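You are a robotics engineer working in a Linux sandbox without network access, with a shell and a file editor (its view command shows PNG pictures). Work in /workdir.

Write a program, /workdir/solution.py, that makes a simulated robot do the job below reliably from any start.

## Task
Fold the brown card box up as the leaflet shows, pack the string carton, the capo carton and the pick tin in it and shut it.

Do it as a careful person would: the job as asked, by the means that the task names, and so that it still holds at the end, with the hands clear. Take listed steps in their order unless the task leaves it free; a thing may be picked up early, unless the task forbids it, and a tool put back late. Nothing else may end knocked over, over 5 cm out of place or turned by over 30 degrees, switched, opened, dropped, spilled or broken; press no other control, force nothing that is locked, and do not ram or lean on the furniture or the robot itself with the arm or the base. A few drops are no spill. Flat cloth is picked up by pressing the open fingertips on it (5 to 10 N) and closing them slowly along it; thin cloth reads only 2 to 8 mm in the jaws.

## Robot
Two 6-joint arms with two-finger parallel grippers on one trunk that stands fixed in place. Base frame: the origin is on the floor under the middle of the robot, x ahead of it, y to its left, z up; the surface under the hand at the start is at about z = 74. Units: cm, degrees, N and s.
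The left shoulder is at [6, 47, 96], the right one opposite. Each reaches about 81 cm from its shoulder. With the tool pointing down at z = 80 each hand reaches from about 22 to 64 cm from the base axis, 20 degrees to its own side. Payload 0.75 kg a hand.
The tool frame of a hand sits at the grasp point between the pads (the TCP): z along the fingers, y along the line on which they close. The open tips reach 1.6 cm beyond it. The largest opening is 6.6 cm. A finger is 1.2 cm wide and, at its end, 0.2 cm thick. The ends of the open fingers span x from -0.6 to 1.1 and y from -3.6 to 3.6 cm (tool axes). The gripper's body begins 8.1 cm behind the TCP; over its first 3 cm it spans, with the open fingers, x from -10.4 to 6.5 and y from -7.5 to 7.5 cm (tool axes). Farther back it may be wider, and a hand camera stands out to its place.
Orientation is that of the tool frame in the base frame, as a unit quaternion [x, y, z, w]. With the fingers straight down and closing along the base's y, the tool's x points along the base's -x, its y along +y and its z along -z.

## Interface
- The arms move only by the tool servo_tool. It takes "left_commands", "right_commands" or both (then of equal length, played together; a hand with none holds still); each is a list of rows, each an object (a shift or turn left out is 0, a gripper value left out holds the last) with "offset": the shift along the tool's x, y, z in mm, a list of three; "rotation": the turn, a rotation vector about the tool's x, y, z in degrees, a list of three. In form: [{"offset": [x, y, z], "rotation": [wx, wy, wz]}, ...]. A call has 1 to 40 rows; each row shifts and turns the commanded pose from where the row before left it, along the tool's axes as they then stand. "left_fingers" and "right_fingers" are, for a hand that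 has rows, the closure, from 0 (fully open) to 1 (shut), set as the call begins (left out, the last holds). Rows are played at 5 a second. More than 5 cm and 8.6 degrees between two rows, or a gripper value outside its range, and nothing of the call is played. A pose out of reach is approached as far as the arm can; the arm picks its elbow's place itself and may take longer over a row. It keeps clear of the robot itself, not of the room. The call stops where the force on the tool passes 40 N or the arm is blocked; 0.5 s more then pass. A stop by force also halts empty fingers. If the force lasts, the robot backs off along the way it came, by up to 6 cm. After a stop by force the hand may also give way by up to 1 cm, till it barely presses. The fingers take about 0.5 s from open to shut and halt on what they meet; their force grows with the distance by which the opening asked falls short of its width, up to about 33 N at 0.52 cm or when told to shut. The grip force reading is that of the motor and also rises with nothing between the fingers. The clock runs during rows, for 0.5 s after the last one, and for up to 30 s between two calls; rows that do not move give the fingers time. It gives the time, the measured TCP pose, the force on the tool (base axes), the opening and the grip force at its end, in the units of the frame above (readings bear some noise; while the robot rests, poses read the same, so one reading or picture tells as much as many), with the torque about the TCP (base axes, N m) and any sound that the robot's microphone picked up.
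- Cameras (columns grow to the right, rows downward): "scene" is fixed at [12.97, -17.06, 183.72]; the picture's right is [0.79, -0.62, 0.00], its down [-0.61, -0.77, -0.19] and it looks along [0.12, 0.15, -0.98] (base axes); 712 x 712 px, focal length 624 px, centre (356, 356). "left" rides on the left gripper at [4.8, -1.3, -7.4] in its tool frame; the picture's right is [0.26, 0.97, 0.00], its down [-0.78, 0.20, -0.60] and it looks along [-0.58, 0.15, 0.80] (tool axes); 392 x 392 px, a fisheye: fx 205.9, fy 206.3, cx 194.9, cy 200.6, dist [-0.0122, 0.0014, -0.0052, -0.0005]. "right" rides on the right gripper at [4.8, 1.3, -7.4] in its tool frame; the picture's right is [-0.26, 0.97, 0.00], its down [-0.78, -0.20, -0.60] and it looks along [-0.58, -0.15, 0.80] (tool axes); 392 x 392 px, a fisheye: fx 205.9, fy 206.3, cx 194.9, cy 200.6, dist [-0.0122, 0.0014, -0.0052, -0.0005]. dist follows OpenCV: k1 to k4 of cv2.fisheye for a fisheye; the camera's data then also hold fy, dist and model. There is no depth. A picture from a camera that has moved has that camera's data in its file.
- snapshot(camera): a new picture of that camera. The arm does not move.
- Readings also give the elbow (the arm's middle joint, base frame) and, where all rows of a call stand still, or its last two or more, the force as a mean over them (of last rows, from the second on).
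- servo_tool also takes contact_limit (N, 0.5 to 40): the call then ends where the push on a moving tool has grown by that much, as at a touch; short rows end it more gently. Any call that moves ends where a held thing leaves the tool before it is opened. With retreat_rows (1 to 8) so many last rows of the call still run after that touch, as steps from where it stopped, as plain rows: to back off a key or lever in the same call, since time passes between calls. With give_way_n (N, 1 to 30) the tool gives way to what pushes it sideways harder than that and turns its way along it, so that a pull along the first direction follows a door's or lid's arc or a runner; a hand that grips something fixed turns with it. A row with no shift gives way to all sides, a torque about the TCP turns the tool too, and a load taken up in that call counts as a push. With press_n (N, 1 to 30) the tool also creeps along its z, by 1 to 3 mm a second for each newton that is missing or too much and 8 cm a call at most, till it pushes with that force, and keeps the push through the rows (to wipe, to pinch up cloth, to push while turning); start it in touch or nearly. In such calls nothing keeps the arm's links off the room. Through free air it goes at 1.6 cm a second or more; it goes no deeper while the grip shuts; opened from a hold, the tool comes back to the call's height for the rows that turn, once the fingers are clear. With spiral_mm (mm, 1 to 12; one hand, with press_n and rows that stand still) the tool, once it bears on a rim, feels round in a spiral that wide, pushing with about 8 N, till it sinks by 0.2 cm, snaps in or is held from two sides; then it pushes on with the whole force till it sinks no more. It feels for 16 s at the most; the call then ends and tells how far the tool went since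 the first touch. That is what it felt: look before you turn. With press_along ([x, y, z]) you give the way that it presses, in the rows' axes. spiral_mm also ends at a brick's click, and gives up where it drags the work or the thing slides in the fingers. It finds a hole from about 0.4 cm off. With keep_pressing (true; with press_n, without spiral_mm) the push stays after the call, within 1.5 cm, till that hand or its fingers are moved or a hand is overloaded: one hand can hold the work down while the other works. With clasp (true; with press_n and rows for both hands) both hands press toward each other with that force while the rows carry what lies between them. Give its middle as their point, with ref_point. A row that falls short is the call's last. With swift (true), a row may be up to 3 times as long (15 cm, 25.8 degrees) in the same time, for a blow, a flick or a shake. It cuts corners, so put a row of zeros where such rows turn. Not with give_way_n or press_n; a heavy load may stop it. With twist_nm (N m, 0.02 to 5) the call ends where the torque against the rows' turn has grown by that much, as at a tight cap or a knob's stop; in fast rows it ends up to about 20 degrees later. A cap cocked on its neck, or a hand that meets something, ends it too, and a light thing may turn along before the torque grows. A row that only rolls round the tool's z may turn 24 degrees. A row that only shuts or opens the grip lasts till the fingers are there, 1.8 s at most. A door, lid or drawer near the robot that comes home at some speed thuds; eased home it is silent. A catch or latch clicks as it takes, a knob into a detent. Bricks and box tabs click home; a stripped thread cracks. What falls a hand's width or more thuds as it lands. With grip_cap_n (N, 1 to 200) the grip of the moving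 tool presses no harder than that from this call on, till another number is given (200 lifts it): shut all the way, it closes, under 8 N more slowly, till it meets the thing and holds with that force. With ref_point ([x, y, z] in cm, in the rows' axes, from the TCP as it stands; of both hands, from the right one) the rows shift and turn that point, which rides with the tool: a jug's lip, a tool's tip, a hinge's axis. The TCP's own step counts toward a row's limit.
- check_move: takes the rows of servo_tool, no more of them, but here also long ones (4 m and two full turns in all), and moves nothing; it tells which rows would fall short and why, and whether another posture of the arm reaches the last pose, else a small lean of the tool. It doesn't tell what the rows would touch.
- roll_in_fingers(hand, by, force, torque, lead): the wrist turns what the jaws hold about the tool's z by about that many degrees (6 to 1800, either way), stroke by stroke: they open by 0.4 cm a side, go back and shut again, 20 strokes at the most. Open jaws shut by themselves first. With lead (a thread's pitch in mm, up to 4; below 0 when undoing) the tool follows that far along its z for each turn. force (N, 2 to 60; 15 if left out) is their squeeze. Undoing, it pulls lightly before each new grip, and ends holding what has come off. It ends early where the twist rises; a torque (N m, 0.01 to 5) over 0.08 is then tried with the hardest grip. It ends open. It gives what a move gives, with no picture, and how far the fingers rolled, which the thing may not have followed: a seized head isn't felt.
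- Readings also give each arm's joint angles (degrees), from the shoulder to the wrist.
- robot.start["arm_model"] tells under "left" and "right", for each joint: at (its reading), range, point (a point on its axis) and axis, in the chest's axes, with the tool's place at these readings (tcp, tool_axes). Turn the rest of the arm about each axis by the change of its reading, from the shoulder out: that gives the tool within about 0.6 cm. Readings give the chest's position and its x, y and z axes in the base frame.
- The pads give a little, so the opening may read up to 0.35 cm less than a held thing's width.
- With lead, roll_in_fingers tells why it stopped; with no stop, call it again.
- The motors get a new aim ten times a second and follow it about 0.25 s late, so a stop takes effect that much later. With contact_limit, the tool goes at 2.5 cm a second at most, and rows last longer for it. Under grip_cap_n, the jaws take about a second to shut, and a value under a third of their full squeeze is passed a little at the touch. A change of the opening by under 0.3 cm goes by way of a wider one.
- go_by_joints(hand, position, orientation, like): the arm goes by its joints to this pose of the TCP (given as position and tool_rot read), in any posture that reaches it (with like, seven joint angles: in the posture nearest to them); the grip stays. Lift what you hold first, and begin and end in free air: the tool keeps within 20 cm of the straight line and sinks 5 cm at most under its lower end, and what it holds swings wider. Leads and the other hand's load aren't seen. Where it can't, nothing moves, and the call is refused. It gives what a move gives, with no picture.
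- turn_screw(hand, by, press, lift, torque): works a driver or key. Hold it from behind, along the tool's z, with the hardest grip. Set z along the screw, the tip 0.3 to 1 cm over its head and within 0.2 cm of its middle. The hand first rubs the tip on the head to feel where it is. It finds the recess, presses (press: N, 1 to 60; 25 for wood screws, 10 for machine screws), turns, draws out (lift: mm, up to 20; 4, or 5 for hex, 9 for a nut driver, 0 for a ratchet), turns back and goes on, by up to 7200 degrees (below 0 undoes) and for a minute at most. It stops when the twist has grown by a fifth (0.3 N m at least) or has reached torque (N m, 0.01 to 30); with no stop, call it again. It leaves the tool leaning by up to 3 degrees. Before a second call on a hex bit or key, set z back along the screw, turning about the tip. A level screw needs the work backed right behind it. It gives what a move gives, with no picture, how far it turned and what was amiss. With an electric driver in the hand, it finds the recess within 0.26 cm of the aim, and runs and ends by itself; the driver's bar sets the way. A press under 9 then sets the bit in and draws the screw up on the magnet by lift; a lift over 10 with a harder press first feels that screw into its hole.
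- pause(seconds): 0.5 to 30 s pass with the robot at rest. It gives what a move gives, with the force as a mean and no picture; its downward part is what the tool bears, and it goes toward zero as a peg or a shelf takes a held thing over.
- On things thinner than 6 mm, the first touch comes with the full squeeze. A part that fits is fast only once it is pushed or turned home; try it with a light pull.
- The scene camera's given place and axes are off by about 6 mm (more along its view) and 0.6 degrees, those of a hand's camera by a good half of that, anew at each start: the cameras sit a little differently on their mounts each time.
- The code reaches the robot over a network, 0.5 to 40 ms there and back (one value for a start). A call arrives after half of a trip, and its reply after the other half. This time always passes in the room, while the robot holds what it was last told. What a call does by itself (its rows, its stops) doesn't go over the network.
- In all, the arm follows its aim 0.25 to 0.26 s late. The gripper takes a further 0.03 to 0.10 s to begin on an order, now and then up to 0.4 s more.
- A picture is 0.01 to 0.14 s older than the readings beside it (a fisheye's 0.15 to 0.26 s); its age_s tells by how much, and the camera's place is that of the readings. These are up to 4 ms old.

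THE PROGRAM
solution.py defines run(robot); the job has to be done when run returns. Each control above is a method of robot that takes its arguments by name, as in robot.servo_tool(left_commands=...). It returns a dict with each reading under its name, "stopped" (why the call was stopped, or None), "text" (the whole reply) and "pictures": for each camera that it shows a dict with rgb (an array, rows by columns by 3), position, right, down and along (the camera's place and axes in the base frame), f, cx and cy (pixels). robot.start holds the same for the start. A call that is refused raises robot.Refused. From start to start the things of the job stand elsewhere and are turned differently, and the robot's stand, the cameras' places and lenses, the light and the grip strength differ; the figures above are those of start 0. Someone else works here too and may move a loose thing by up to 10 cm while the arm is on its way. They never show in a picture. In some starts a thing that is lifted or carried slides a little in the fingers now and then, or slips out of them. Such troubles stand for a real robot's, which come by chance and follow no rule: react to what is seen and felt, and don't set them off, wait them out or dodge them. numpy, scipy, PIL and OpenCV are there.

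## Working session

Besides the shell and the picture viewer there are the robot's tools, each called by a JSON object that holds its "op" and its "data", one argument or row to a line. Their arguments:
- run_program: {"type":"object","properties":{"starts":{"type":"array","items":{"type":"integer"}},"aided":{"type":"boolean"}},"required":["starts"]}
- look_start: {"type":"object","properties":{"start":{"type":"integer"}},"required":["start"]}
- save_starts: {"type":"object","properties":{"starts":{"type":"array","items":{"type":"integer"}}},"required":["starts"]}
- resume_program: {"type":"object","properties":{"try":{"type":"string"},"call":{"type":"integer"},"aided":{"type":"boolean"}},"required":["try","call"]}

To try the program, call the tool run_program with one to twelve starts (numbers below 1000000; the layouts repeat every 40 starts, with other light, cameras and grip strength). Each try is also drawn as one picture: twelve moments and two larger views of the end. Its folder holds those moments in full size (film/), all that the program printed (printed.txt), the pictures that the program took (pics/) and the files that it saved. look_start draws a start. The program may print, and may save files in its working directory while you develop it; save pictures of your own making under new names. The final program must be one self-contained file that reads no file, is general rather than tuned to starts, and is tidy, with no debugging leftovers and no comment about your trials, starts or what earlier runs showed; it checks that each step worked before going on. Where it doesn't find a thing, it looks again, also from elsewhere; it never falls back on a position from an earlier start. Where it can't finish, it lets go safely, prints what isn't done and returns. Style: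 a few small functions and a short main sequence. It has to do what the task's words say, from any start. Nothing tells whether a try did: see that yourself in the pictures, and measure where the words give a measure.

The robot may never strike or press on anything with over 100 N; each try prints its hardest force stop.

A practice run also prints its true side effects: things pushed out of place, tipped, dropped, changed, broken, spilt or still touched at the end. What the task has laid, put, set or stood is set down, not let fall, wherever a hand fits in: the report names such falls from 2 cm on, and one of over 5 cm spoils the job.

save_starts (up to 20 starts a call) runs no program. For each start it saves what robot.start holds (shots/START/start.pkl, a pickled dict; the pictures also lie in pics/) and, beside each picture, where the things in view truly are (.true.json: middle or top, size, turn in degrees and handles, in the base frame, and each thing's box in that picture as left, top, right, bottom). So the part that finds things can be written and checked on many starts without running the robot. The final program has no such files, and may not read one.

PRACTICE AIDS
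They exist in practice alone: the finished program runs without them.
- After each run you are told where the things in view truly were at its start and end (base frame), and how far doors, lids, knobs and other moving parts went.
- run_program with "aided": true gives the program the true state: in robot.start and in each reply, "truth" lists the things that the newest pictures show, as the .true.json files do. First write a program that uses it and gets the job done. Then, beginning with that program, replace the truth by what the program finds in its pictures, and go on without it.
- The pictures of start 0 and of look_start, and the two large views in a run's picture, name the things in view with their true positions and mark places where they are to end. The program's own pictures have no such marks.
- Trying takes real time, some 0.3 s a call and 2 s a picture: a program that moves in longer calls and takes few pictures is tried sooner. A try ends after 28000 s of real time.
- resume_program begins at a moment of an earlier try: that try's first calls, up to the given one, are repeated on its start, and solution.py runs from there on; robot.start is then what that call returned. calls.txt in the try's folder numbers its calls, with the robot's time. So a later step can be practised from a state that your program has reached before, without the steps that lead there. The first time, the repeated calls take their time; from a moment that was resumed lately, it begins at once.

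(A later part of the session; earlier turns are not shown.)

```bash
cd /workdir && ./B 8
```

```text
== runs/071_start13
0@50/t106 1@71/t143 2@128/t261 3@190/t376 4@222/t457 5@252/t533 
255 LOOK look_at_front:1146 n=387 err[-0.47 -0.1  -0.61] front 0.1/-0.4 top 0.2/0.2 inner 0.2/0.2 
282 LOOK look_at_front:1146 n=230 err[-0.46  0.03 -0.74] front 35.4/36.2 top -0.2/1.4 inner 21.5/16.7 
  ! 315 heard: click, click
325 LOOK look_at_front:1146 n=347 err[-0.53 -0.01 -0.84] front 88.5/89.6 top 80.0/79.1 inner 100.0/99.9 
6@325/t687 7@371/t782 
  ! 404 left hand out of reach, (row 4: joint 2 at its end (1 is at the shoulder); short by 1.2 cm and 1.0 degrees)
8@418/t888 9@454/t964 10@475/t1000 11@495/t1042 12@513/t1073 13@542/t1158 
542 LOOK shut_lid:1309 n=386 err[-0.54 -0.07 -0.75] back 46.6/43.7 lid 20.6/25.0 
570 LOOK shut_lid:1316 n=441 err[-0.53 -0.06 -0.54] back 87.1/87.7 lid 91.4/92.8 
14@570/t1223 
END front=90 top=78 fs=89 ffe=90 inner=101 ns=91 nfe=90 back=88 lid=93 fbe=90 flap=87 fw=97 nw=90 nbe=90
== runs/071_start19
0@50/t105 
  SNAG 70 Snag("the capo carton isn't in the hand") ['make_room:916', '__enter__:141', 'carrying:882']
1@98/t206 2@161/t325 3@210/t424 4@237/t500 5@264/t575 
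267 LOOK look_at_front:1146 n=467 err[-0.1   0.23  0.45] front 0.5/-0.4 top -0.2/0.2 inner -0.3/0.1 
292 LOOK look_at_front:1146 n=358 err[-0.2   0.23  0.77] front 36.1/36.2 top -0.1/1.4 inner 17.9/16.7 
  ! 323 heard: click, click
331 LOOK look_at_front:1146 n=436 err[-0.14  0.22  0.43] front 88.4/89.6 top 80.1/80.1 inner 100.0/99.1 
6@331/t722 7@378/t834 
  ! 413 left hand out of reach, (row 4: joint 2 at its end (1 is at the shoulder); short by 0.6 cm and 1.0 degrees)
8@427/t941 9@464/t1018 10@488/t1055 11@508/t1092 
  ! 526 left hand out of reach, (row 1: the arm can't take that pose from this posture; short by 0.0 cm and 3.0 degrees)
12@528/t1125 13@557/t1210 
557 LOOK shut_lid:1309 n=511 err[-0.15  0.32  0.33] back 43.2/43.6 lid 25.3/24.8 
586 LOOK shut_lid:1316 n=581 err[-0.2   0.24  0.3 ] back 88.2/87.7 lid 90.6/93.7 
14@586/t1275 
END lid=94 flap=86 nw=90 fw=94 back=88 nbe=90 fbe=90 front=90 fs=90 ffe=91 top=78 inner=101 nfe=90 ns=91
== runs/071_start21
0@50/t109 1@96/t202 2@164/t327 3@227/t460 4@259/t540 5@289/t615 
292 LOOK look_at_front:1146 n=427 err[ 0.37 -0.14 -0.08] front -0.0/0.0 top 0.1/-0.1 inner 0.2/0.1 
319 LOOK look_at_front:1146 n=301 err[ 0.41 -0.16 -0.27] front 22.6/29.8 top 4.9/1.4 inner 44.8/21.8 
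  ! 349 heard: click, click
359 LOOK look_at_front:1146 n=372 err[ 0.31 -0.2   0.45] front 89.9/89.6 top 80.1/79.8 inner 100.0/99.3 
6@359/t767 7@404/t873 8@454/t984 9@485/t1062 10@516/t1118 11@536/t1156 12@554/t1188 13@584/t1276 
584 LOOK shut_lid:1309 n=348 err[ 0.4  -0.16 -0.22] back 42.4/43.8 lid 26.6/25.2 
613 LOOK shut_lid:1316 n=381 err[ 0.36 -0.16  0.14] back 88.6/87.8 lid 88.5/94.5 
14@613/t1343 
END lid=94 flap=85 fw=93 top=78 front=90 inner=100 nw=91 back=88 nfe=90 ffe=90 fbe=90 ns=90 nbe=90 fs=90
== runs/071_start24
0@50/t107 1@52/t107 
  SNAG 114 Snag("the far side can't be lifted") ['fold_up:1037', 'prise:998']
2@174/t328 3@235/t458 4@269/t538 5@299/t613 
302 LOOK look_at_front:1146 n=464 err[ 0.27 -0.31  0.36] front 0.0/0.0 top -0.3/-0.1 inner -0.3/0.1 
330 LOOK look_at_front:1146 n=408 err[ 0.34 -0.4  -0.05] front 31.6/30.5 top -0.3/1.4 inner 21.2/21.7 
  ! 363 heard: click, click
373 LOOK look_at_front:1146 n=420 err[ 0.37 -0.34 -0.48] front 88.3/89.6 top 79.9/79.5 inner 100.0/99.6 
6@373/t764 7@416/t862 8@492/t1021 
  ! 516 left hand out of reach, (row 3: joint 2 at its end (1 is at the shoulder); short by 1.2 cm and 1.0 degrees)
9@529/t1104 10@548/t1143 11@572/t1186 12@588/t1214 13@616/t1297 
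616 LOOK shut_lid:1309 n=529 err[ 0.3  -0.5  -0.42] back 45.7/43.7 lid 23.7/25.4 
647 LOOK shut_lid:1316 n=541 err[ 0.3  -0.38  0.1 ] back 87.8/87.7 lid 91.7/93.9 
14@647/t1363 
END ns=89 nbe=90 back=88 flap=86 nfe=90 front=90 lid=94 nw=90 top=78 fw=94 fs=89 inner=101 ffe=90 fbe=90
== runs/071_start29
0@48/t101 
  SNAG 76 Snag("the capo carton isn't under the hand") ['make_room:916', '__enter__:141', 'carrying:882']
  SNAG 107 Snag("the capo carton isn't under the hand") ['make_room:916', '__enter__:141', 'carrying:882']
  SNAG 127 Snag("the capo carton isn't under the hand") ['make_room:916', '__enter__:141', 'carrying:882']
  SNAG 147 Snag("the capo carton isn't under the hand") ['make_room:916', '__enter__:141', 'carrying:882']
  SNAG 167 Snag("the capo carton isn't under the hand") ['make_room:916', '__enter__:141', 'carrying:882']
UNFINISHED the capo carton isn't under the hand
END 
== runs/071_start35
0@50/t107 1@86/t173 
  SNAG 141 Snag("the far side can't be lifted") ['fold_up:1037', 'prise:998']
2@198/t366 3@257/t497 4@287/t577 5@315/t654 
318 LOOK look_at_front:1146 n=467 err[ 0.92 -0.53 -0.06] front 0.4/-0.6 top -0.1/0.2 inner -0.1/0.3 
345 LOOK look_at_front:1146 n=436 err[ 0.91 -0.51 -0.57] front 38.5/36.5 top -2.3/1.4 inner 17.8/17.6 
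  ! 375 heard: click, click
385 LOOK look_at_front:1146 n=401 err[ 0.88 -0.72 -0.64] front 87.6/89.6 top 80.0/79.6 inner 100.0/99.5 
6@385/t803 7@430/t911 
  ! 481 left hand out of reach, (row 4: joint 2 at its end (1 is at the shoulder); short by 1.0 cm and 1.0 degrees)
8@493/t1051 9@527/t1132 10@549/t1170 11@568/t1208 12@585/t1239 13@613/t1324 
613 LOOK shut_lid:1309 n=425 err[ 0.79 -0.92 -0.21] back 40.2/43.2 lid 28.6/23.6 
  ! 631 stopped in row 2 (right hand): the force on the tool passed its limit at 42 N (the readings are from after the stop); the commanded pose is now the measured one
  SNAG 632 Snag('stopped in row 2 (right hand): the force on the tool passed its limit at 42 N (the readings are from after the stop); the commanded pose is now  ['shut_lid:1312', 'tuck_flap:1294', 'settle:327']
645 LOOK shut_lid:1309 n=405 err[ 0.76 -0.72  0.24] back 54.4/50.6 lid 41.8/45.9 
674 LOOK shut_lid:1316 n=510 err[ 0.8  -0.93 -0.03] back 90.9/87.8 lid 94.2/94.2 
14@674/t1451 
END fw=94 front=90 flap=86 top=81 fs=90 ffe=90 inner=98 lid=94 ns=90 nfe=90 back=88 fbe=90 nw=91 nbe=90
== runs/071_start39
0@50/t107 1@70/t147 2@143/t278 3@195/t382 4@227/t463 5@256/t539 
259 LOOK look_at_front:1146 n=457 err[0.18 0.05 0.12] front 0.6/0.0 top 0.1/-0.1 inner 0.1/0.1 
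285 LOOK look_at_front:1146 n=351 err[ 0.19  0.13 -0.23] front 34.1/35.8 top -0.1/1.4 inner 23.1/16.9 
  ! 316 heard: click, click
326 LOOK look_at_front:1146 n=398 err[ 0.24 -0.06  0.67] front 89.4/89.6 top 79.9/78.8 inner 100.0/100.3 
6@326/t690 7@370/t784 8@431/t920 9@465/t1000 
  SNAG 477 Snag("the string carton isn't under the hand") ['pack:934', '__enter__:141', 'carrying:882']
10@511/t1096 11@530/t1134 12@547/t1164 13@575/t1250 
575 LOOK shut_lid:1309 n=435 err[ 0.16 -0.06 -0.09] back 39.9/43.2 lid 28.4/24.1 
604 LOOK shut_lid:1316 n=584 err[ 0.22 -0.05  0.98] back 88.2/87.7 lid 88.5/92.6 
14@604/t1322 
END flap=87 ns=91 nfe=90 nw=90 front=90 top=78 lid=93 nbe=90 inner=101 back=88 fs=89 ffe=90 fw=96 fbe=90
== runs/071_start8
0@50/t107 1@64/t140 2@129/t265 3@176/t357 4@205/t434 5@237/t512 
240 LOOK look_at_front:1146 n=494 err[-0.08  0.42  0.89] front 1.3/0.0 top -0.6/-0.1 inner -1.5/0.1 
266 LOOK look_at_front:1146 n=382 err[-0.15  0.38  0.73] front 37.0/35.5 top -0.6/1.4 inner 18.0/16.9 
  ! 295 heard: click, click
303 LOOK look_at_front:1146 n=452 err[-0.1   0.36  0.52] front 89.1/89.5 top 80.0/81.5 inner 100.0/97.7 
6@303/t652 7@347/t748 8@412/t889 9@448/t972 10@483/t1035 11@512/t1094 12@544/t1153 13@572/t1237 
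572 LOOK shut_lid:1309 n=523 err[-0.1   0.39  0.74] back 43.7/43.6 lid 24.7/24.8 
601 LOOK shut_lid:1316 n=511 err[-0.14  0.42  0.6 ] back 88.1/87.7 lid 91.9/94.1 
14@601/t1308 
END ffe=90 front=90 top=80 inner=99 fs=90 nw=90 nbe=90 lid=94 back=88 nfe=90 fbe=90 ns=90 flap=86 fw=92
```

View /workdir/runs/071_start29/film.png

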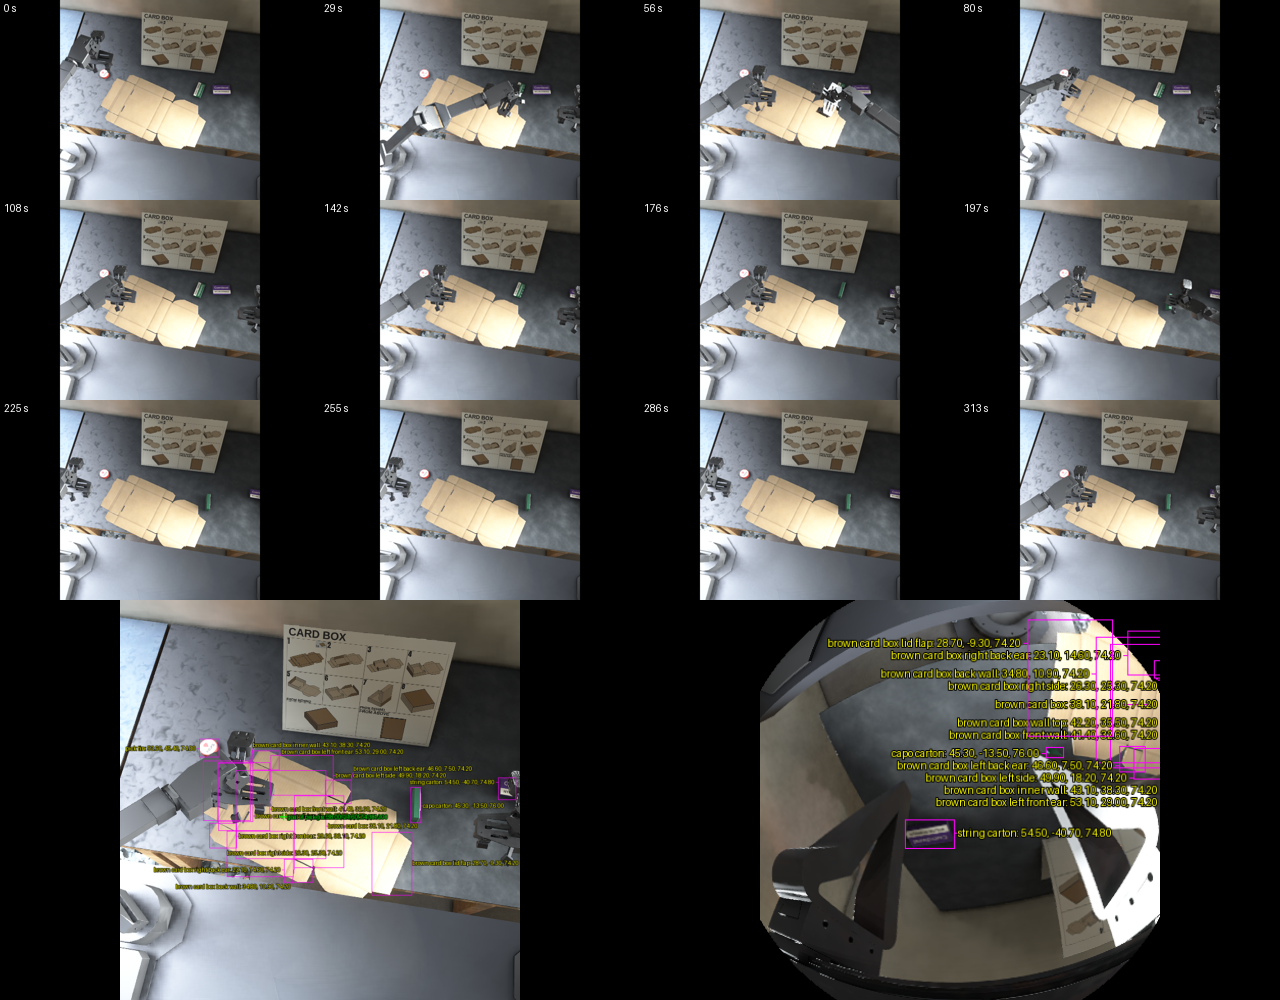

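```bash
cd /workdir && ./L 071_start29 1 | sed -n 1,48p
```

```text
--- 1 make_room
50 LOOK make_room:911 n=435 moved[-0.07 -0.03  0.08] err[ 0.35 -0.07 -0.05] cpu1.0 
49 locate string carton scene True [ 54.55 -20.58  74.88] 98 err [ 0.25 -0.28] -1
49 locate capo carton scene True [52.89 -8.67 74.88] 165 err [ 0.89 -0.27] 0
49 locate pick tin scene True [54.12 45.3  74.88] 0 err [ 0.52 -0.1 ] 24
51 pick:855 R[-30.9  34.46  8.3][-24.96 37.25  8.3] e[-0.13 0.12 -0.06] F[9 9 0] w6.56/0  
52 locate string carton right True [ 54.63 -20.35  74.88] 99 err [ 0.33 -0.05] 0
53 pick:857 R[-30.99 34.11  2.89][-25.07 36.94  2.84] e[-0.21 0.05 0.] F[-2 -1 3] w6.56/0  
54 settle:327 R[-30.53 34.1  2.57][-24.62 36.94  2.65] e[0.22 0.02 -0.25] F[8 9 2] w6.56/0  
55 settle:327 R[-30.61 34.01  2.6][-24.7  36.87  2.65] e[0.15 -0.05 -0.24] F[-2 -1 -4] w6.56/0  
56 settle:327 R[-30.98 33.93  3.15][-25.06 36.77  3.1] e[-0.19 -0.13 0.27] F[-9 -9 -3] w6.56/0  
57 pick:859 R[-31.08 34.02  0.71][-25.16 36.84  0.62] e[-0.28 -0.04 0.3] F[-1 -2 3] w6.56/0  
58 pick:860 R[-30.29 34.46  0.54][-25.87 36.55  0.49] e[-0.24 0.03 0.15] F[-4 -4 4] w4.89/16   stri[ 54.6 -20.3  74.8]y-81
59 put:869 R[-36.67 54.79  2.98][-31.99 56.22  2.93] e[-0.09 0.39 0.1] F[8 4 1] w4.89/16   stri[ 54.7 -41.3  77.2]y-90
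60 settle:327 R[-36.62 54.13  2.96][-31.95 55.58  2.96] e[-0.06 -0.26 0.1] F[9 5 2] w4.89/16   stri[ 54.9 -40.6  77.2]y-89t1
61 put:871 R[-36.69 54.12  0.61][-32.01 55.53  0.59] e[-0.12 -0.29 0.24] F[3 1 5] w4.89/15   stri[ 55.  -40.6  74.9]y-90
62 settle:327 R[-36.73 54.11  0.58][-32.05 55.53  0.55] e[-0.15 -0.29 0.2] F[-2 -2 7] w4.89/15  
63 settle:327 R[-36.73 54.11  0.57][-32.07 55.56  0.54] e[-0.17 -0.28 0.19] F[-3 -3 8] w4.88/15  
64 settle:327 R[-36.73 54.12  0.59][-32.07 55.58  0.54] e[-0.16 -0.26 0.2] F[-8 -6 8] w4.88/15  
65 put:875 R[-36.81 54.68  0.01][-31.28 56.36  0.04] e[0.18 0.39 -0.34] F[-3 -1 2] w5.77/0  
66 rise:338 R[-36.64 55.1  8.66][-31.12 56.75  8.75] e[0.16 0.4 -0.31] F[2 0 -4] w5.76/0   stri[ 54.5 -40.7  74.8]y-92
67 withdraw:622 R[-5.36 46.61 23.6][-7.03 52.12 23.65] e[0.02 0.28 -0.24] F[0 0 -4] w5.76/0  
68 tug:831 R[-21.5  22.5  6.91][-23.69 28.4  5.12] e[0.12 0.59 -0.71] F[2 3 3] w6.55/0  
69 locate capo carton right True [52.79 -8.51 74.88] 166 err [ 0.79 -0.11] 1
70 tug:834 R[-22.24 24.43  2.1][-23.02 26.6  1.46] e[-0.06 0.77 -0.82] F[4 7 2] w2.39/0  
71 press:330 R[-22.79 25.15  1.66] e[-0.21 0.43 0.05] F[5 8 12] w0.01/4   capo[52.3 -7.  74.8]y172
72 press:333 R[-22.81 25.13  1.66] e[-0.01 -0.02 0.] F[1 0 12] w0.01/3  
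73 drag:778 R[-17.43 33.37  0.24] e[0.45 0.92 -1.4] F[-3 -6 -4] w0.01/3   capo[51.8 -9.5 76. ]y171t90
74 rise:338 R[-17.24 33.87  1.7] e[0.18 0.47 -0.54] F[-3 -4 -4] w0.01/4  
75 pick:855 R[-17.92 35.67  7.96][-17.57 29.09  7.87] e[-0.05 0.41 -0.44] F[6 10 1] w6.59/0  
76 locate capo carton right False
  SNAG 76 Snag("the capo carton isn't under the hand") ['make_room:916', '__enter__:141', 'carrying:882']
77 release:296 L[9.27 -2.58 24.33] e[-0.06 0.  0.09] F[1 -1 -4] w0.01/24  
78 release:297 L[9.24 -2.57 24.36] e[-0.08 0.  0.12] F[1 0 -4] w0.01/25  
79 release:296 R[-17.87 35.84  7.63][-17.5  29.26  7.46] e[0.06 0.19 -0.38] F[5 8 0] w6.59/0  
80 release:297 R[-17.88 35.83  7.63][-17.51 29.25  7.46] e[0.05 0.18 -0.38] F[5 7 2] w6.59/0  
81 back_off:1331 R[-17.82 35.96 11.29][-17.44 29.38 11.03] e[0.07 0.17 -0.38] F[0 1 -4] w6.59/0  
82 back_off:1334 L[9.52 -2.54 23.97] e[-0.09 0.03 0.11] F[-1 0 3] w0.01/24  
84 back_off:1334 R[-5.28 46.09 23.56][-7.18 52.41 23.63] e[-0.02 0.17 -0.27] F[-3 -4 0] w6.59/0  
87 LOOK make_room:911 n=468 moved[-0.    0.01  0.03] err[ 0.34 -0.06 -0.03] cpu0.7 
86 locate string carton scene False
87 locate string carton left False
88 locate string carton right True [ 55.61 -40.98  74.88] 88 err [ 1.11 -0.28] 0
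86 locate capo carton scene False
87 locate capo carton left False
88 locate capo carton right False
89 find:816 L[14.03 -24.45 21.89][12.09 -18.17 21.91] e[-0.19 -0.  0.04] F[-1 1 2] w6.58/0 R[-12.87 63.45 22.02][-14.78 69.76 22.02] e[-0.14 -0.05 0.16] F[-1 -2 3] w6.59/0  
90 locate capo carton scene False
```

```bash
cd /workdir && ./L 071_start19 1 | sed -n 1,40p; echo; ./L 071_start39 10 | sed -n 1,32p
```

```text
--- 1 make_room
52 LOOK make_room:911 n=380 moved[-0.03  0.15  0.06] err[-0.31  0.24  0.51] cpu1.1 
51 locate string carton scene True [ 35.95 -23.77  74.88] 56 err [0.05 0.23] 1
51 locate capo carton scene True [ 50.48 -23.26  74.88] -2 err [0.18 0.34] 1
51 locate pick tin scene True [38.91 51.98 74.88] 0 err [-0.59  0.18] -9
53 pick:855 R[4.17 41.14 8.31][-0.62 45.72 8.31] e[-0.17 -0.04 -0.05] F[6 2 1] w6.62/0  
54 locate string carton right True [ 36.06 -23.72  74.88] 56 err [0.16 0.28] 1
55 pick:857 R[4.21 41.19 2.75][-0.6 45.74 2.75] e[-0.03 0.02 -0.11] F[-1 -1 3] w6.62/0  
56 pick:859 R[4.24 41.18 0.3][-0.57 45.73 0.31] e[0.  0.01 -0.05] F[0 -1 3] w6.62/0  
57 pick:860 R[3.64 41.89 0.17][0.08 45.21 0.16] e[0.02 0.1 -0.19] F[0 0 4] w4.87/16  
58 put:869 R[3.22 58.46 2.83][4.05 63.26 2.84] e[-0.12 0.21 -0.02] F[0 -1 2] w4.87/16   stri[ 36.9 -41.5  77.5]y-1
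59 put:871 R[3.3 58.46 0.22][4.13 63.26 0.21] e[-0.04 0.22 -0.14] F[0 0 4] w4.87/16   stri[ 36.8 -41.6  74.9]y-1
60 put:875 R[3.42 58.04 0.06][4.4 63.73 0.07] e[0.14 0.24 -0.3] F[0 0 2] w5.77/0  
61 rise:338 R[3.28 58.17 8.86][4.25 63.86 8.88] e[-0.15 0.12 -0.19] F[0 0 -5] w5.77/0  
62 withdraw:622 R[7.62 42.99 23.86][8.58 48.68 23.85] e[-0.25 0.15 -0.] F[0 2 -4] w5.77/0  
63 pick:855 R[-11.94 48.72  8.21][-13.26 42.28  8.19] e[-0.14 0.12 -0.16] F[9 3 1] w6.57/0  
64 locate capo carton right True [ 50.56 -23.16  74.88] -2 err [0.26 0.44] 1
65 pick:857 R[-12.05 48.62  2.83][-13.39 42.19  2.85] e[-0.15 0.11 -0.03] F[-1 0 3] w6.57/0   capo[ 51.3 -17.7  74.8]y-176
66 settle:327 R[-11.67 48.66  2.62][-12.98 42.22  2.6] e[0.22 0.14 -0.24] F[8 2 3] w6.57/0   capo[ 51.7 -15.6  74.8]y-177
67 settle:327 R[-12.04 48.47  2.89][-13.35 42.03  2.87] e[-0.13 -0.05 0.02] F[-1 -1 -4] w6.57/0  
68 settle:327 R[-11.96 48.37  2.94][-13.3  41.94  2.99] e[-0.06 -0.13 0.1] F[-10 -3 -4] w6.57/0  
69 pick:859 R[-11.84 48.39  0.41][-13.12 41.95  0.45] e[0.08 -0.12 0.07] F[1 0 2] w6.57/0  
70 pick:860 R[-12.32 45.23  0.18] e[0.23 -0.06 -0.17] F[2 1 2] w0.01/10  
  SNAG 70 Snag("the capo carton isn't in the hand") ['make_room:916', '__enter__:141', 'carrying:882']
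71 release:296 L[-0.77 -7.07 24.71] e[-0.1  0.11 0.31] F[2 -3 -4] w0.00/26  
72 release:297 L[-0.79 -7.06 24.74] e[-0.12 0.12 0.34] F[2 -2 -4] w0.00/25  
73 release:296 R[-12.36 45.12  0.19] e[-0.03 -0.12 0.02] F[-1 -1 1] w0.01/10  
74 release:297 R[-12.33 45.13  0.17] e[-0.01 -0.11 0.] F[-2 -1 1] w0.01/10  
75 back_off:1331 R[-12.47 45.01  4.12] e[-0.13 -0.13 -0.05] F[0 -1 -5] w0.01/10  
76 back_off:1331 R[-12.62 44.93  8.11] e[-0.14 -0.09 -0.01] F[-1 -1 -4] w0.01/10  
77 back_off:1331 R[-12.64 44.89 12.19] e[-0.02 -0.06 0.08] F[0 0 -4] w0.01/10  
78 back_off:1334 L[-0.66 -7.48 23.96] e[-0.08 0.09 0.1] F[0 1 2] w0.00/26  
80 back_off:1334 R[8.42 45.66 23.93] e[0.07 -0.02 0.07] F[-6 -3 2] w0.01/10  
83 LOOK make_room:911 n=371 moved[ 0.04 -0.02 -0.02] err[-0.27  0.22  0.49] cpu0.7 
82 locate string carton scene False
83 locate string carton left False
84 locate string carton right True [ 37.32 -41.93  74.88] 0 err [ 0.52 -0.33] 1
82 locate capo carton scene True [ 51.86 -15.21  74.88] 3 err [0.16 0.39] 0
82 locate pick tin scene True [38.92 51.99 74.88] 0 err [-0.58  0.19] -9
85 pick:855 R[-14.85 40.95  8.22][-15.61 34.4  8.24] e[-0.1  0.04 -0.13] F[11 5 0] w6.60/0  

--- 10 pack string carton
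466 withdraw:622 R[10.3 23.51 24.07][11.09 30.03 24.08] e[-0.11 0.22 0.22] F[-8 -4 2] w6.57/0  
468 LOOK shift_box:801 n=324 moved[ 0.05 -0.56  0.03] err[ 0.28 -0.56  0.55] cpu2.4 
467 locate string carton scene True [ 24.91 -55.63  74.88] 76 err [0.71 0.07] 1
469 tug:831 R[19.04 50.62 6.22][19.45 57.03 7.64] e[0.11 -0.02 0.19] F[-2 0 3] w6.57/0  
470 locate string carton right True [ 24.81 -55.35  74.88] 75 err [0.61 0.35] 0
471 tug:834 R[19.3 51.86 2.28][19.54 55.29 3.04] e[0.22 0.02 0.05] F[-1 0 2] w3.52/0  
472 press:330 R[19.58 53.41 1.83] e[0.37 -0.14 0.21] F[1 -2 13] w0.74/0   stri[ 24.3 -56.3  74.8]y-105
473 press:333 R[19.54 53.41 1.78] e[-0.04 0.  -0.05] F[-1 0 5] w0.00/4   stri[ 24.3 -56.6  74.8]y-106
474 drag:778 R[-2.41 45.53 1.62] e[0.22 -0.02 -0.22] F[10 1 4] w0.00/4   stri[ 25.8 -55.8  74.8]y-108 capo[ 44.1 -42.5  74.8]y166
475 rise:338 R[-2.43 45.48 3.81] e[-0.02 -0.04 0.19] F[-6 1 -5] w0.00/4  
476 pick:855 R[-5.87 46.82 8.53][0.23 44.47 8.55] e[0.2 -0.04 0.18] F[8 -2 1] w6.54/0  
477 locate string carton right False
  SNAG 477 Snag("the string carton isn't under the hand") ['pack:934', '__enter__:141', 'carrying:882']
478 release:296 L[4.54 -27.76 23.97] e[0.03 -0.06 0.01] F[2 -1 -2] w0.02/5  
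479 release:297 L[4.51 -27.78 23.99] e[0.  -0.08 0.03] F[2 -1 -2] w0.02/5  
480 release:296 R[-5.9 46.88 8.53][0.2 44.52 8.55] e[0.02 0.01 -0.] F[3 0 0] w6.54/0  
481 release:297 R[-5.84 46.87 8.49][0.26 44.51 8.54] e[0.07 -0.  -0.02] F[4 -1 0] w6.54/0  
482 back_off:1331 R[-5.71 46.86 12.55][0.39 44.49 12.66] e[0.14 -0.01 0.09] F[1 0 -4] w6.54/0  
483 back_off:1334 L[4.38 -27.68 23.86] e[-0.26 -0.02 0.] F[0 -1 3] w0.02/5  
485 back_off:1334 R[10.48 22.85 24.08][11.25 29.34 24.11] e[0.05 0.11 0.23] F[0 0 -5] w6.54/0  
488 LOOK shift_box:801 n=418 moved[-0.01  0.35 -0.04] err[ 0.26 -0.21  0.51] cpu2.3 
487 locate string carton scene True [ 26.48 -55.71  74.88] 72 err [0.68 0.09] 0
489 tug:831 R[17.22 51.3  6.04][17.62 57.66 7.5] e[-0.14 0.02 0.04] F[-2 -1 2] w6.54/0  
490 locate string carton right True [ 26.52 -55.41  74.88] 72 err [0.72 0.39] 0
491 tug:834 R[17.37 53.04 2.2][17.52 55.34 2.73] e[-0.05 0.03 -0.14] F[-1 1 1] w2.37/0  
492 press:330 R[17.6 54.12 1.75] e[0.1 -0.05 0.14] F[2 -1 14] w0.00/9  
493 press:333 R[17.6 54.13 1.75] e[0.  0.01 0.] F[-1 -1 12] w0.00/9  
494 drag:778 R[-2.88 46.31 1.8] e[0.04 0.34 0.04] F[14 1 11] w0.00/9   stri[ 45.3 -45.8  74.8]y-108 capo[ 46.5 -39.1  74.8]y162
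495 rise:338 R[-2.94 46.19 3.57] e[-0.07 -0.12 -0.23] F[1 0 -5] w0.00/9  
496 pick:855 R[-6.11 47.25 8.24][-0.14 44.59 8.25] e[-0.09 -0.11 -0.12] F[7 0 0] w6.54/0  
497 locate string carton right True [ 45.87 -45.53  74.88] 73 err [0.57 0.27] 1
```

```bash
cd /workdir && ./L 071_start35 14 | sed -n 1,24p; for s in 13 24 8 21 19 39; do echo "-- $s"; ./L 071_start$s 14 | grep -A6 "tuck_flap:1293" | tail -7| cut -c1-200; done
```

```text
--- 14 shut_lid
613 LOOK shut_lid:1309 n=425 moved[0.   0.06 0.11] err[ 0.79 -0.92 -0.21] back 40.2/43.2 lid 28.6/23.6 cpu7.8 
614 tuck_flap:1282 L[-0.2 -11.24  2.51] e[-0.19 -0.24 0.02] F[3 -3 4] w0.00/26 R[-0.09 25.19 5.06][-0.05 29.37 1.31] e[-0.08 0.2 -0.14] F[4 3 3] w5.61/0  
616 LOOK tuck_flap:1283 n=354 moved[-0.01  0.18 -0.18] err[ 0.78 -0.75 -0.39] cpu4.3 
617 tuck_flap:1284 L[-0.31 -9.25 2.61] e[-0.29 -0.26 0.11] F[4 -5 3] w0.00/26   box(37.2,1.2,185,0)
618 tuck_flap:1285 R[-1.39 6.07 6.66][-1.27 10.21 2.98] e[-1.3  1.56 -0.3] F[4 9 5] w5.54/0  lid=60 back=91 fbe=93 nbe=93 box(37.8,1.5,187,0) stri[34.5 -1.8 75.1]y-83 capo[41.8 -1.5 75.1]y-83 pick[39.5  6.1 75.1]y-107
619 settle:327 R[-0.56 4.67 7.25][-0.49 8.81 3.49] e[-0.51 0.17 0.24] F[-2 3 -2] w5.60/0  top=78 inner=101 lid=63 box(37.6,1.4,186,0) stri[34.2 -1.7 75.1]y-84
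620 settle:327 R[-0.24 4.47 7.29][-0.25 8.63 3.52] e[-0.24 -0.02 0.28] F[-5 0 1] w5.61/0   box(37.5,1.4,185,0) capo[41.4 -1.7 75.1]y-84
621 settle:327 R[0.26 4.36 6.88][0.24 8.53 3.11] e[0.25 -0.14 -0.14] F[-1 1 5] w5.62/1  lid=70 box(37.3,1.3,184,0) stri[33.7 -1.8 75.1]y-86 capo[41.1 -1.9 75.1]y-85 pick[39.2  5.8 75.1]y-109
622 tuck_flap:1287 L[-0.04 -14.09 11.01] e[-0.04 -0.08 0.02] F[0 0 -4] w0.00/26  lid=72 box(37.2,1.3,184,0)
624 LOOK tuck_flap:1289 n=400 moved[ 0.01  0.91 -1.15] err[ 0.9   0.16 -0.54] cpu3.5  box(37.1,1.3,184,0)
625 tuck_flap:1291 L[-0.24 -9.9 10.36] e[-0.22 -0.2  0.17] F[4 -3 2] w0.00/26  
626 tuck_flap:1291 L[-0.1 -8.95 9.45] e[-0.1 -0.05 0.15] F[4 -4 3] w0.00/25  
627 tuck_flap:1291 L[0.02 -7.8  8.8] e[0.03 -0.  0.16] F[4 -6 3] w0.00/26  lid=73
628 tuck_flap:1291 L[-0.21 -7.11 8.49] e[-0.2 -0.41 0.04] F[7 -11  4] w0.00/26  flap=87 lid=74 back=89 fbe=91 nbe=92 box(37.2,1.3,184,0)
629 tuck_flap:1293 R[-0.15 5.21 6.6][-0.17 9.41 2.84] e[-0.18 0.82 -0.] F[13 24 20] w5.63/1 L[-1.09 -7.06 8.52] e[-1.06 -0.69 1.1] F[9 -23 20] w0.00/26  flap=92 lid=73 back=90 box(37.8,1.3,183,0) stri[34.2 -1.7 75.1]y-87 capo[41.6
630 tuck_flap:1293 R[-0.23 5.19 6.6][-0.27 9.37 2.83] e[-0.26 0.8  0.39] F[13 24 24] w5.63/1 L[-1.2 -7.08 8.52] e[-1.16 -0.43 2.08] F[6 -20 26] w0.00/25  top=81 inner=98 box(37.9,1.3,183,0)
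  ! 631 stopped in row 2 (right hand): the force on the tool passed its limit at 42 N (the readings are from after the stop); the commanded pose is now the measured one
632 resume:274 L[-1.5 -7.05 8.05] e[-1.44 -0.4  1.61] F[5 -18 19] w0.00/26  flap=84 lid=78 back=86 fbe=89 nbe=89 box(38.3,1.3,183,0) stri[34.7 -1.7 75.1]y-87 capo[42.  -1.9 75.1]y-87 pick[40.3  5.8 75.1]y-111
632 settle:327 R[-0.67 5.43 6.62][-0.68 9.56 2.87] e[0. 0. 0.] F[-3 2 2] w5.58/1  
  SNAG 632 Snag('stopped in row 2 (right hand): the force on the tool passed its limit at 42 N (the readings are from after the stop); the commanded pose is now  ['shut_lid:1312', 'tuck_flap:1294', 'settle:327']
633 release:296 L[-1.49 -7.  8.07] e[0.  0.06 0.02] F[3 -6 7] w0.00/26  
634 release:297 L[-1.51 -7.01 8.07] e[-0.02 0.05 0.01] F[4 -6 7] w0.00/26  
635 back_off:1331 L[-1.22 -8.52 11.03] e[0.22 0.17 -0.12] F[-4 3 -5] w0.00/26  flap=65
-- 13
559 tuck_flap:1293 R[0.11 4.33 6.34][0.08 8.6 2.5] e[0.08 -0.02 0.09] F[4 8 12] w5.75/5 L[0.25 -6.75 6.24] e[0.24 -0.04 -0.16] F[-1 -1 2] w0.00/9  lid=77 flap=124 box(39.0,1.2,187,0) pick[40.9  6.1 75
560 tuck_flap:1295 L[0.23 -10.93  7.9] e[0.22 0.08 -0.1] F[-5 4 -5] w0.00/10  lid=82 flap=95 box(39.0,1.3,187,0)
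561 tuck_flap:1296 L[0.3 -6.08 10.91] e[0.28 -0.08 -0.09] F[5 -7 1] w0.00/9  
562 tuck_flap:1298 L[0.24 -6.  6.8] e[0.23 0.  -0.2] F[-2 2 3] w0.00/9  lid=85 flap=94
563 tuck_flap:1298 L[0.37 -6.14 5.63] e[0.35 -0.12 -0.36] F[0 -1 4] w0.00/10  lid=90 flap=90 box(38.9,1.5,187,0) stri[35.7 -1.4 75.1]y-83 capo[42.9 -1.2 75.1]y97 pick[40.7  6.4 75.1]y16
564 tuck_flap:1298 L[0.38 -6.12 4.93] e[0.36 -0.11 -0.52] F[-1 1 4] w0.00/10  lid=93 flap=88
565 tuck_flap:1298 L[0.37 -6.13 4.89] e[0.35 -0.12 -0.56] F[-1 0 7] w0.00/9  
-- 24
633 tuck_flap:1293 R[0.27 4.34 6.48][0.24 8.63 2.61] e[0.25 -0.  0.22] F[5 8 13] w5.78/5 L[-0.15 -6.63 6.24] e[-0.14 0.08 -0.15] F[-1 -1 2] w0.02/15  flap=123 lid=76 fbe=91 box(38.4,1.8,185,0) stri[34
634 settle:327 R[0.12 4.17 6.4][0.08 8.44 2.5] e[0.09 -0.17 0.12] F[6 8 14] w5.79/5  back=89 flap=125 box(38.5,2.0,186,0)
635 settle:327 R[0.12 4.16 6.35][0.1 8.46 2.46] e[0.1 -0.17 0.08] F[9 7 12] w5.79/5  lid=78 capo[42.5 -0.5 75.1]y95
636 settle:327 R[0.11 4.17 6.33][0.09 8.45 2.46] e[0.09 -0.17 0.07] F[4 6 15] w5.78/6  
637 tuck_flap:1295 L[-0.07 -10.9  7.78] e[-0.07 0.11 -0.2] F[-4 4 -6] w0.02/15  nbe=90 back=88 flap=87 lid=93
638 tuck_flap:1296 L[-0.01 -5.93 10.8] e[-0.02 0.07 -0.2] F[5 -6 2] w0.02/15   box(38.5,2.0,185,0)
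639 tuck_flap:1298 L[-0.26 -5.94 6.87] e[-0.26 0.07 -0.12] F[-1 0 3] w0.02/15  flap=86 lid=94 fbe=90
-- 8
588 tuck_flap:1293 R[0.14 4.22 6.45][0.11 8.5 2.58] e[0.12 -0.12 0.18] F[6 10 11] w5.77/4 L[-0.07 -6.9  6.44] e[-0.06 -0.2  0.04] F[-1 -3 1] w0.03/19  lid=76 flap=122 capo[42.1 -1.6 75.1]y95
589 settle:327 R[0.12 4.16 6.42][0.09 8.47 2.51] e[0.1 -0.16 0.13] F[7 9 12] w5.82/5   box(38.4,1.3,185,0)
590 settle:327 R[0.11 4.22 6.31][0.09 8.5 2.45] e[0.09 -0.12 0.05] F[1 4 11] w5.77/4  lid=78
591 tuck_flap:1295 L[-0.02 -11.16  7.9] e[-0.03 -0.15 -0.09] F[-3 5 -5] w0.03/19  nbe=90 lid=91 back=88 fbe=90 flap=88 box(38.4,1.4,185,0)
592 tuck_flap:1296 L[0.09 -6.02 11.28] e[0.08 -0.02 0.28] F[4 -6 1] w0.03/19  lid=92 flap=87 box(38.4,1.3,185,0)
593 tuck_flap:1298 L[0.03 -6.1  6.97] e[0.03 -0.1 -0.03] F[-2 0 3] w0.03/18  
594 tuck_flap:1298 L[0.12 -6.3  5.73] e[0.11 -0.29 -0.26] F[0 -1 3] w0.03/19  
-- 21
599 tuck_flap:1293 R[0.11 3.89 6.9][0.08 8.17 2.97] e[0.1 -0.44 0.6] F[7 10 14] w5.81/5 L[-0.17 -6.9  6.08] e[-0.16 -0.19 -0.3] F[-2 1 0] w0.01/11  lid=69 box(37.5,1.6,186,0) pick[39.4  6.2 75.1]y34
600 settle:327 R[0.08 3.85 6.87][0.03 8.19 2.89] e[0.06 -0.45 0.55] F[5 6 18] w5.89/6  
601 settle:327 R[0.08 3.86 6.87][0.01 8.19 2.88] e[0.05 -0.45 0.54] F[2 1 17] w5.88/6  flap=114
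602 settle:327 R[0.07 3.88 6.82][0.09 8.22 2.85] e[0.08 -0.42 0.5] F[4 1 20] w5.88/6  lid=70 fbe=90
603 tuck_flap:1295 L[-0.17 -11.07  7.94] e[-0.16 -0.06 -0.05] F[-4 4 -5] w0.01/12  lid=95 flap=85 inner=100 back=88 nbe=90 box(37.4,1.3,186,0) pick[39.2  5.9 75.1]y35
604 tuck_flap:1296 L[0.11 -5.83 10.92] e[0.1  0.16 -0.08] F[6 -6 1] w0.01/12  
605 tuck_flap:1298 L[0.11 -5.95 6.81] e[0.11 0.05 -0.19] F[-1 1 3] w0.01/11  
-- 19
572 tuck_flap:1293 R[0.15 4.15 6.4][0.14 8.39 2.58] e[0.13 -0.22 0.16] F[7 9 12] w5.70/3 L[-0.06 -6.7  6.07] e[-0.06 0.01 -0.32] F[-2 -1 2] w0.03/7  lid=76 flap=126 box(38.1,2.1,185,0) stri[34.4 -0.7 
573 settle:327 R[0.13 4.13 6.37][0.1 8.36 2.53] e[0.1 -0.23 0.12] F[-4 1 9] w5.71/5  fbe=90
574 settle:327 R[0.13 4.21 6.39][0.12 8.39 2.56] e[0.13 -0.17 0.14] F[-3 -1 6] w5.67/4  flap=124
575 settle:327 R[0.13 4.19 6.36][0.13 8.4 2.58] e[0.13 -0.19 0.14] F[5 5 11] w5.66/3  lid=77
576 tuck_flap:1295 L[-0.01 -10.89  7.95] e[-0.02 0.12 -0.04] F[-5 4 -5] w0.03/7  lid=87 flap=91 back=87 nbe=90
577 tuck_flap:1296 L[0.1 -5.95 10.75] e[0.1  0.04 -0.26] F[6 -6 2] w0.03/7  
578 tuck_flap:1298 L[0.18 -6.06 6.55] e[0.17 -0.05 -0.45] F[2 -2 2] w0.03/7  lid=89
-- 39
591 tuck_flap:1293 R[0.13 4.25 6.38][0.09 8.46 2.57] e[0.09 -0.12 0.14] F[7 9 12] w5.68/3 L[-0.17 -6.85 6.36] e[-0.15 -0.16 -0.03] F[-2 0 1] w0.01/0  flap=124 lid=76 box(37.3,2.3,186,0) stri[34.2 -0.7
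592 settle:327 R[0.1 4.21 6.36][0.08 8.45 2.52] e[0.08 -0.15 0.11] F[-1 4 12] w5.72/4  
593 settle:327 R[0.1 4.2 6.32][0.13 8.44 2.46] e[0.12 -0.15 0.06] F[-2 4 11] w5.73/5   box(37.3,2.4,187,0)
594 tuck_flap:1295 L[0.08 -10.97  8.14] e[0.08 0.02 0.14] F[-4 5 -5] w0.01/0  flap=95 lid=83
595 tuck_flap:1296 L[0.2 -6.  11.18] e[0.19 -0.01 0.18] F[4 -5 1] w0.01/0  back=89 box(37.3,2.4,186,0)
596 tuck_flap:1298 L[0.04 -5.96 7.16] e[0.04 0.03 0.16] F[-2 1 4] w0.01/0  lid=84
597 tuck_flap:1298 L[0.13 -6.15 6.] e[0.13 -0.14 0.01] F[1 -1 2] w0.01/0  flap=91 lid=89 box(37.2,2.4,186,0)
```

```bash
cd /workdir && for d in runs/070* runs/071*; do echo "-- $d"; grep "LOOK \(tuck_flap\|shut_lid\)" $d/log.txt | head -4 | sed 's/cpu.*//; s/LOOK //' | cut -c1-110 | awk '{printf "%s\n",$0}' | sed -n 1,3p | sed 's/back.*//' ; done 2>/dev/null | paste - - - - | sed 's/runs\///; s/shut_lid:[0-9]*//g; s/tuck_flap:[0-9]*//g; s/  */ /g'
```

```text
-- 070_start13	-- runs/070_start14	603 n=356 moved[-0. 0. 0.03] err[0.04 0.24 0.09] 	606 n=386 moved[ 0.01 0.05 -0.06] err[0.06 0.29 0.03] 
614 n=474 moved[-0.29 -0.57 0.16] err[0.07 0.32 0.19] 	-- 070_start15	523 n=510 moved[-0. -0. -0.01] err[ 0.32 -0.15 0.42] 	526 n=399 moved[-0.04 0.29 -0.04] err[0.28 0.15 0.38] 
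534 n=432 moved[0.38 0.23 0.09] err[0.36 0.18 0.47] 	-- 070_start18	641 n=357 moved[-0.01 0. -0.03] err[ 0.31 -0.46 -0.81] 	644 n=153 moved[ 0.17 0.1 -0.48] err[ 0.47 -0.36 -1.29] 
652 n=228 moved[-0.01 0.35 0.53] err[ 0.36 -0.41 -0.77] 	-- 070_start2	535 n=506 moved[ 0. -0. -0.] err[ 0.05 -0.12 0.12] 	538 n=386 moved[ 0. 0.17 -0.02] err[0.06 0.05 0.1 ] 
546 n=486 moved[0.16 0.45 0.02] err[0.02 0.01 0.12] 	-- 070_start24	555 n=510 moved[-0. 0. -0.01] err[ 0.32 -0.45 -0.76] 	558 n=455 moved[-0. 0.25 0.05] err[ 0.32 -0.19 -0.71] 
566 n=498 moved[ 0.17 0.21 -0.21] err[ 0.39 -0.39 -0.92] 	-- 070_start31	608 n=419 moved[ 0. 0. -0.01] err[0.14 0.3 0.79] 	611 n=149 moved[-0.02 0.28 0.39] err[0.12 0.58 1.18] 
619 n=313 moved[-0.56 0.92 -0.91] err[0.16 0.39 0.28] 	-- 070_start4	603 n=552 moved[-0. 0. 0.] err[-0.09 -0.14 -0.66] 	606 n=443 moved[0. 0.19 0.11] err[-0.09 0.05 -0.55] 
614 n=464 moved[-0.19 0.48 -0.31] err[-0.18 -0.07 -0.86] 	-- 071_start13	542 n=386 moved[-0. -0. -0.02] err[-0.54 -0.07 -0.75] 	545 n=231 moved[-0.01 0.12 -0.11] err[-0.56 0.06 -0.86] 
553 n=384 moved[0.1 0.46 0.13] err[-0.55 0.02 -0.73] 	-- 071_start19	557 n=511 moved[ 0. -0. 0.03] err[-0.15 0.32 0.33] 	560 n=421 moved[-0.03 0.15 0.08] err[-0.18 0.46 0.41] 
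566 n=449 moved[-0.22 0.78 -0.42] err[-0.2 0.34 0.99] 	-- 071_start21	584 n=348 moved[0. 0. 0.03] err[ 0.4 -0.16 -0.22] 	587 n=321 moved[-0.01 0. -0.14] err[ 0.39 -0.15 -0.36] 
593 n=287 moved[-0.04 0.6 -0.21] err[ 0.35 -0.15 -0.57] 	-- 071_start24	616 n=529 moved[-0.01 0. -0. ] err[ 0.3 -0.5 -0.42] 	619 n=463 moved[-0.01 0.57 0.17] err[ 0.28 0.07 -0.25] 
627 n=490 moved[-0.03 0.58 -0.29] err[ 0.25 -0.15 -0.54] 	-- 071_start29	-- runs/071_start35	613 n=425 moved[0. 0.06 0.11] err[ 0.79 -0.92 -0.21] 
616 n=354 moved[-0.01 0.18 -0.18] err[ 0.78 -0.75 -0.39] 	624 n=400 moved[ 0.01 0.91 -1.15] err[ 0.9 0.16 -0.54] 	-- 071_start39	575 n=435 moved[ 0.02 0.04 -0.13] err[ 0.16 -0.06 -0.09] 
578 n=417 moved[-0.05 0.36 -0.05] err[ 0.11 0.3 -0.15] 	585 n=515 moved[-0.21 0.57 -0.11] err[ 0.09 -0.03 0.74] 	-- 071_start8	572 n=523 moved[ 0.01 0.01 -0.02] err[-0.1 0.39 0.74] 
575 n=429 moved[-0.04 0.24 -0.06] err[-0.14 0.63 0.68] 	582 n=477 moved[-0.17 0.66 0.18] err[-0.21 0.49 0.86] 		
```

```bash
cd /workdir && python3 ov.py 071_start35 615 616 623 624
```

```text
(no output)
```

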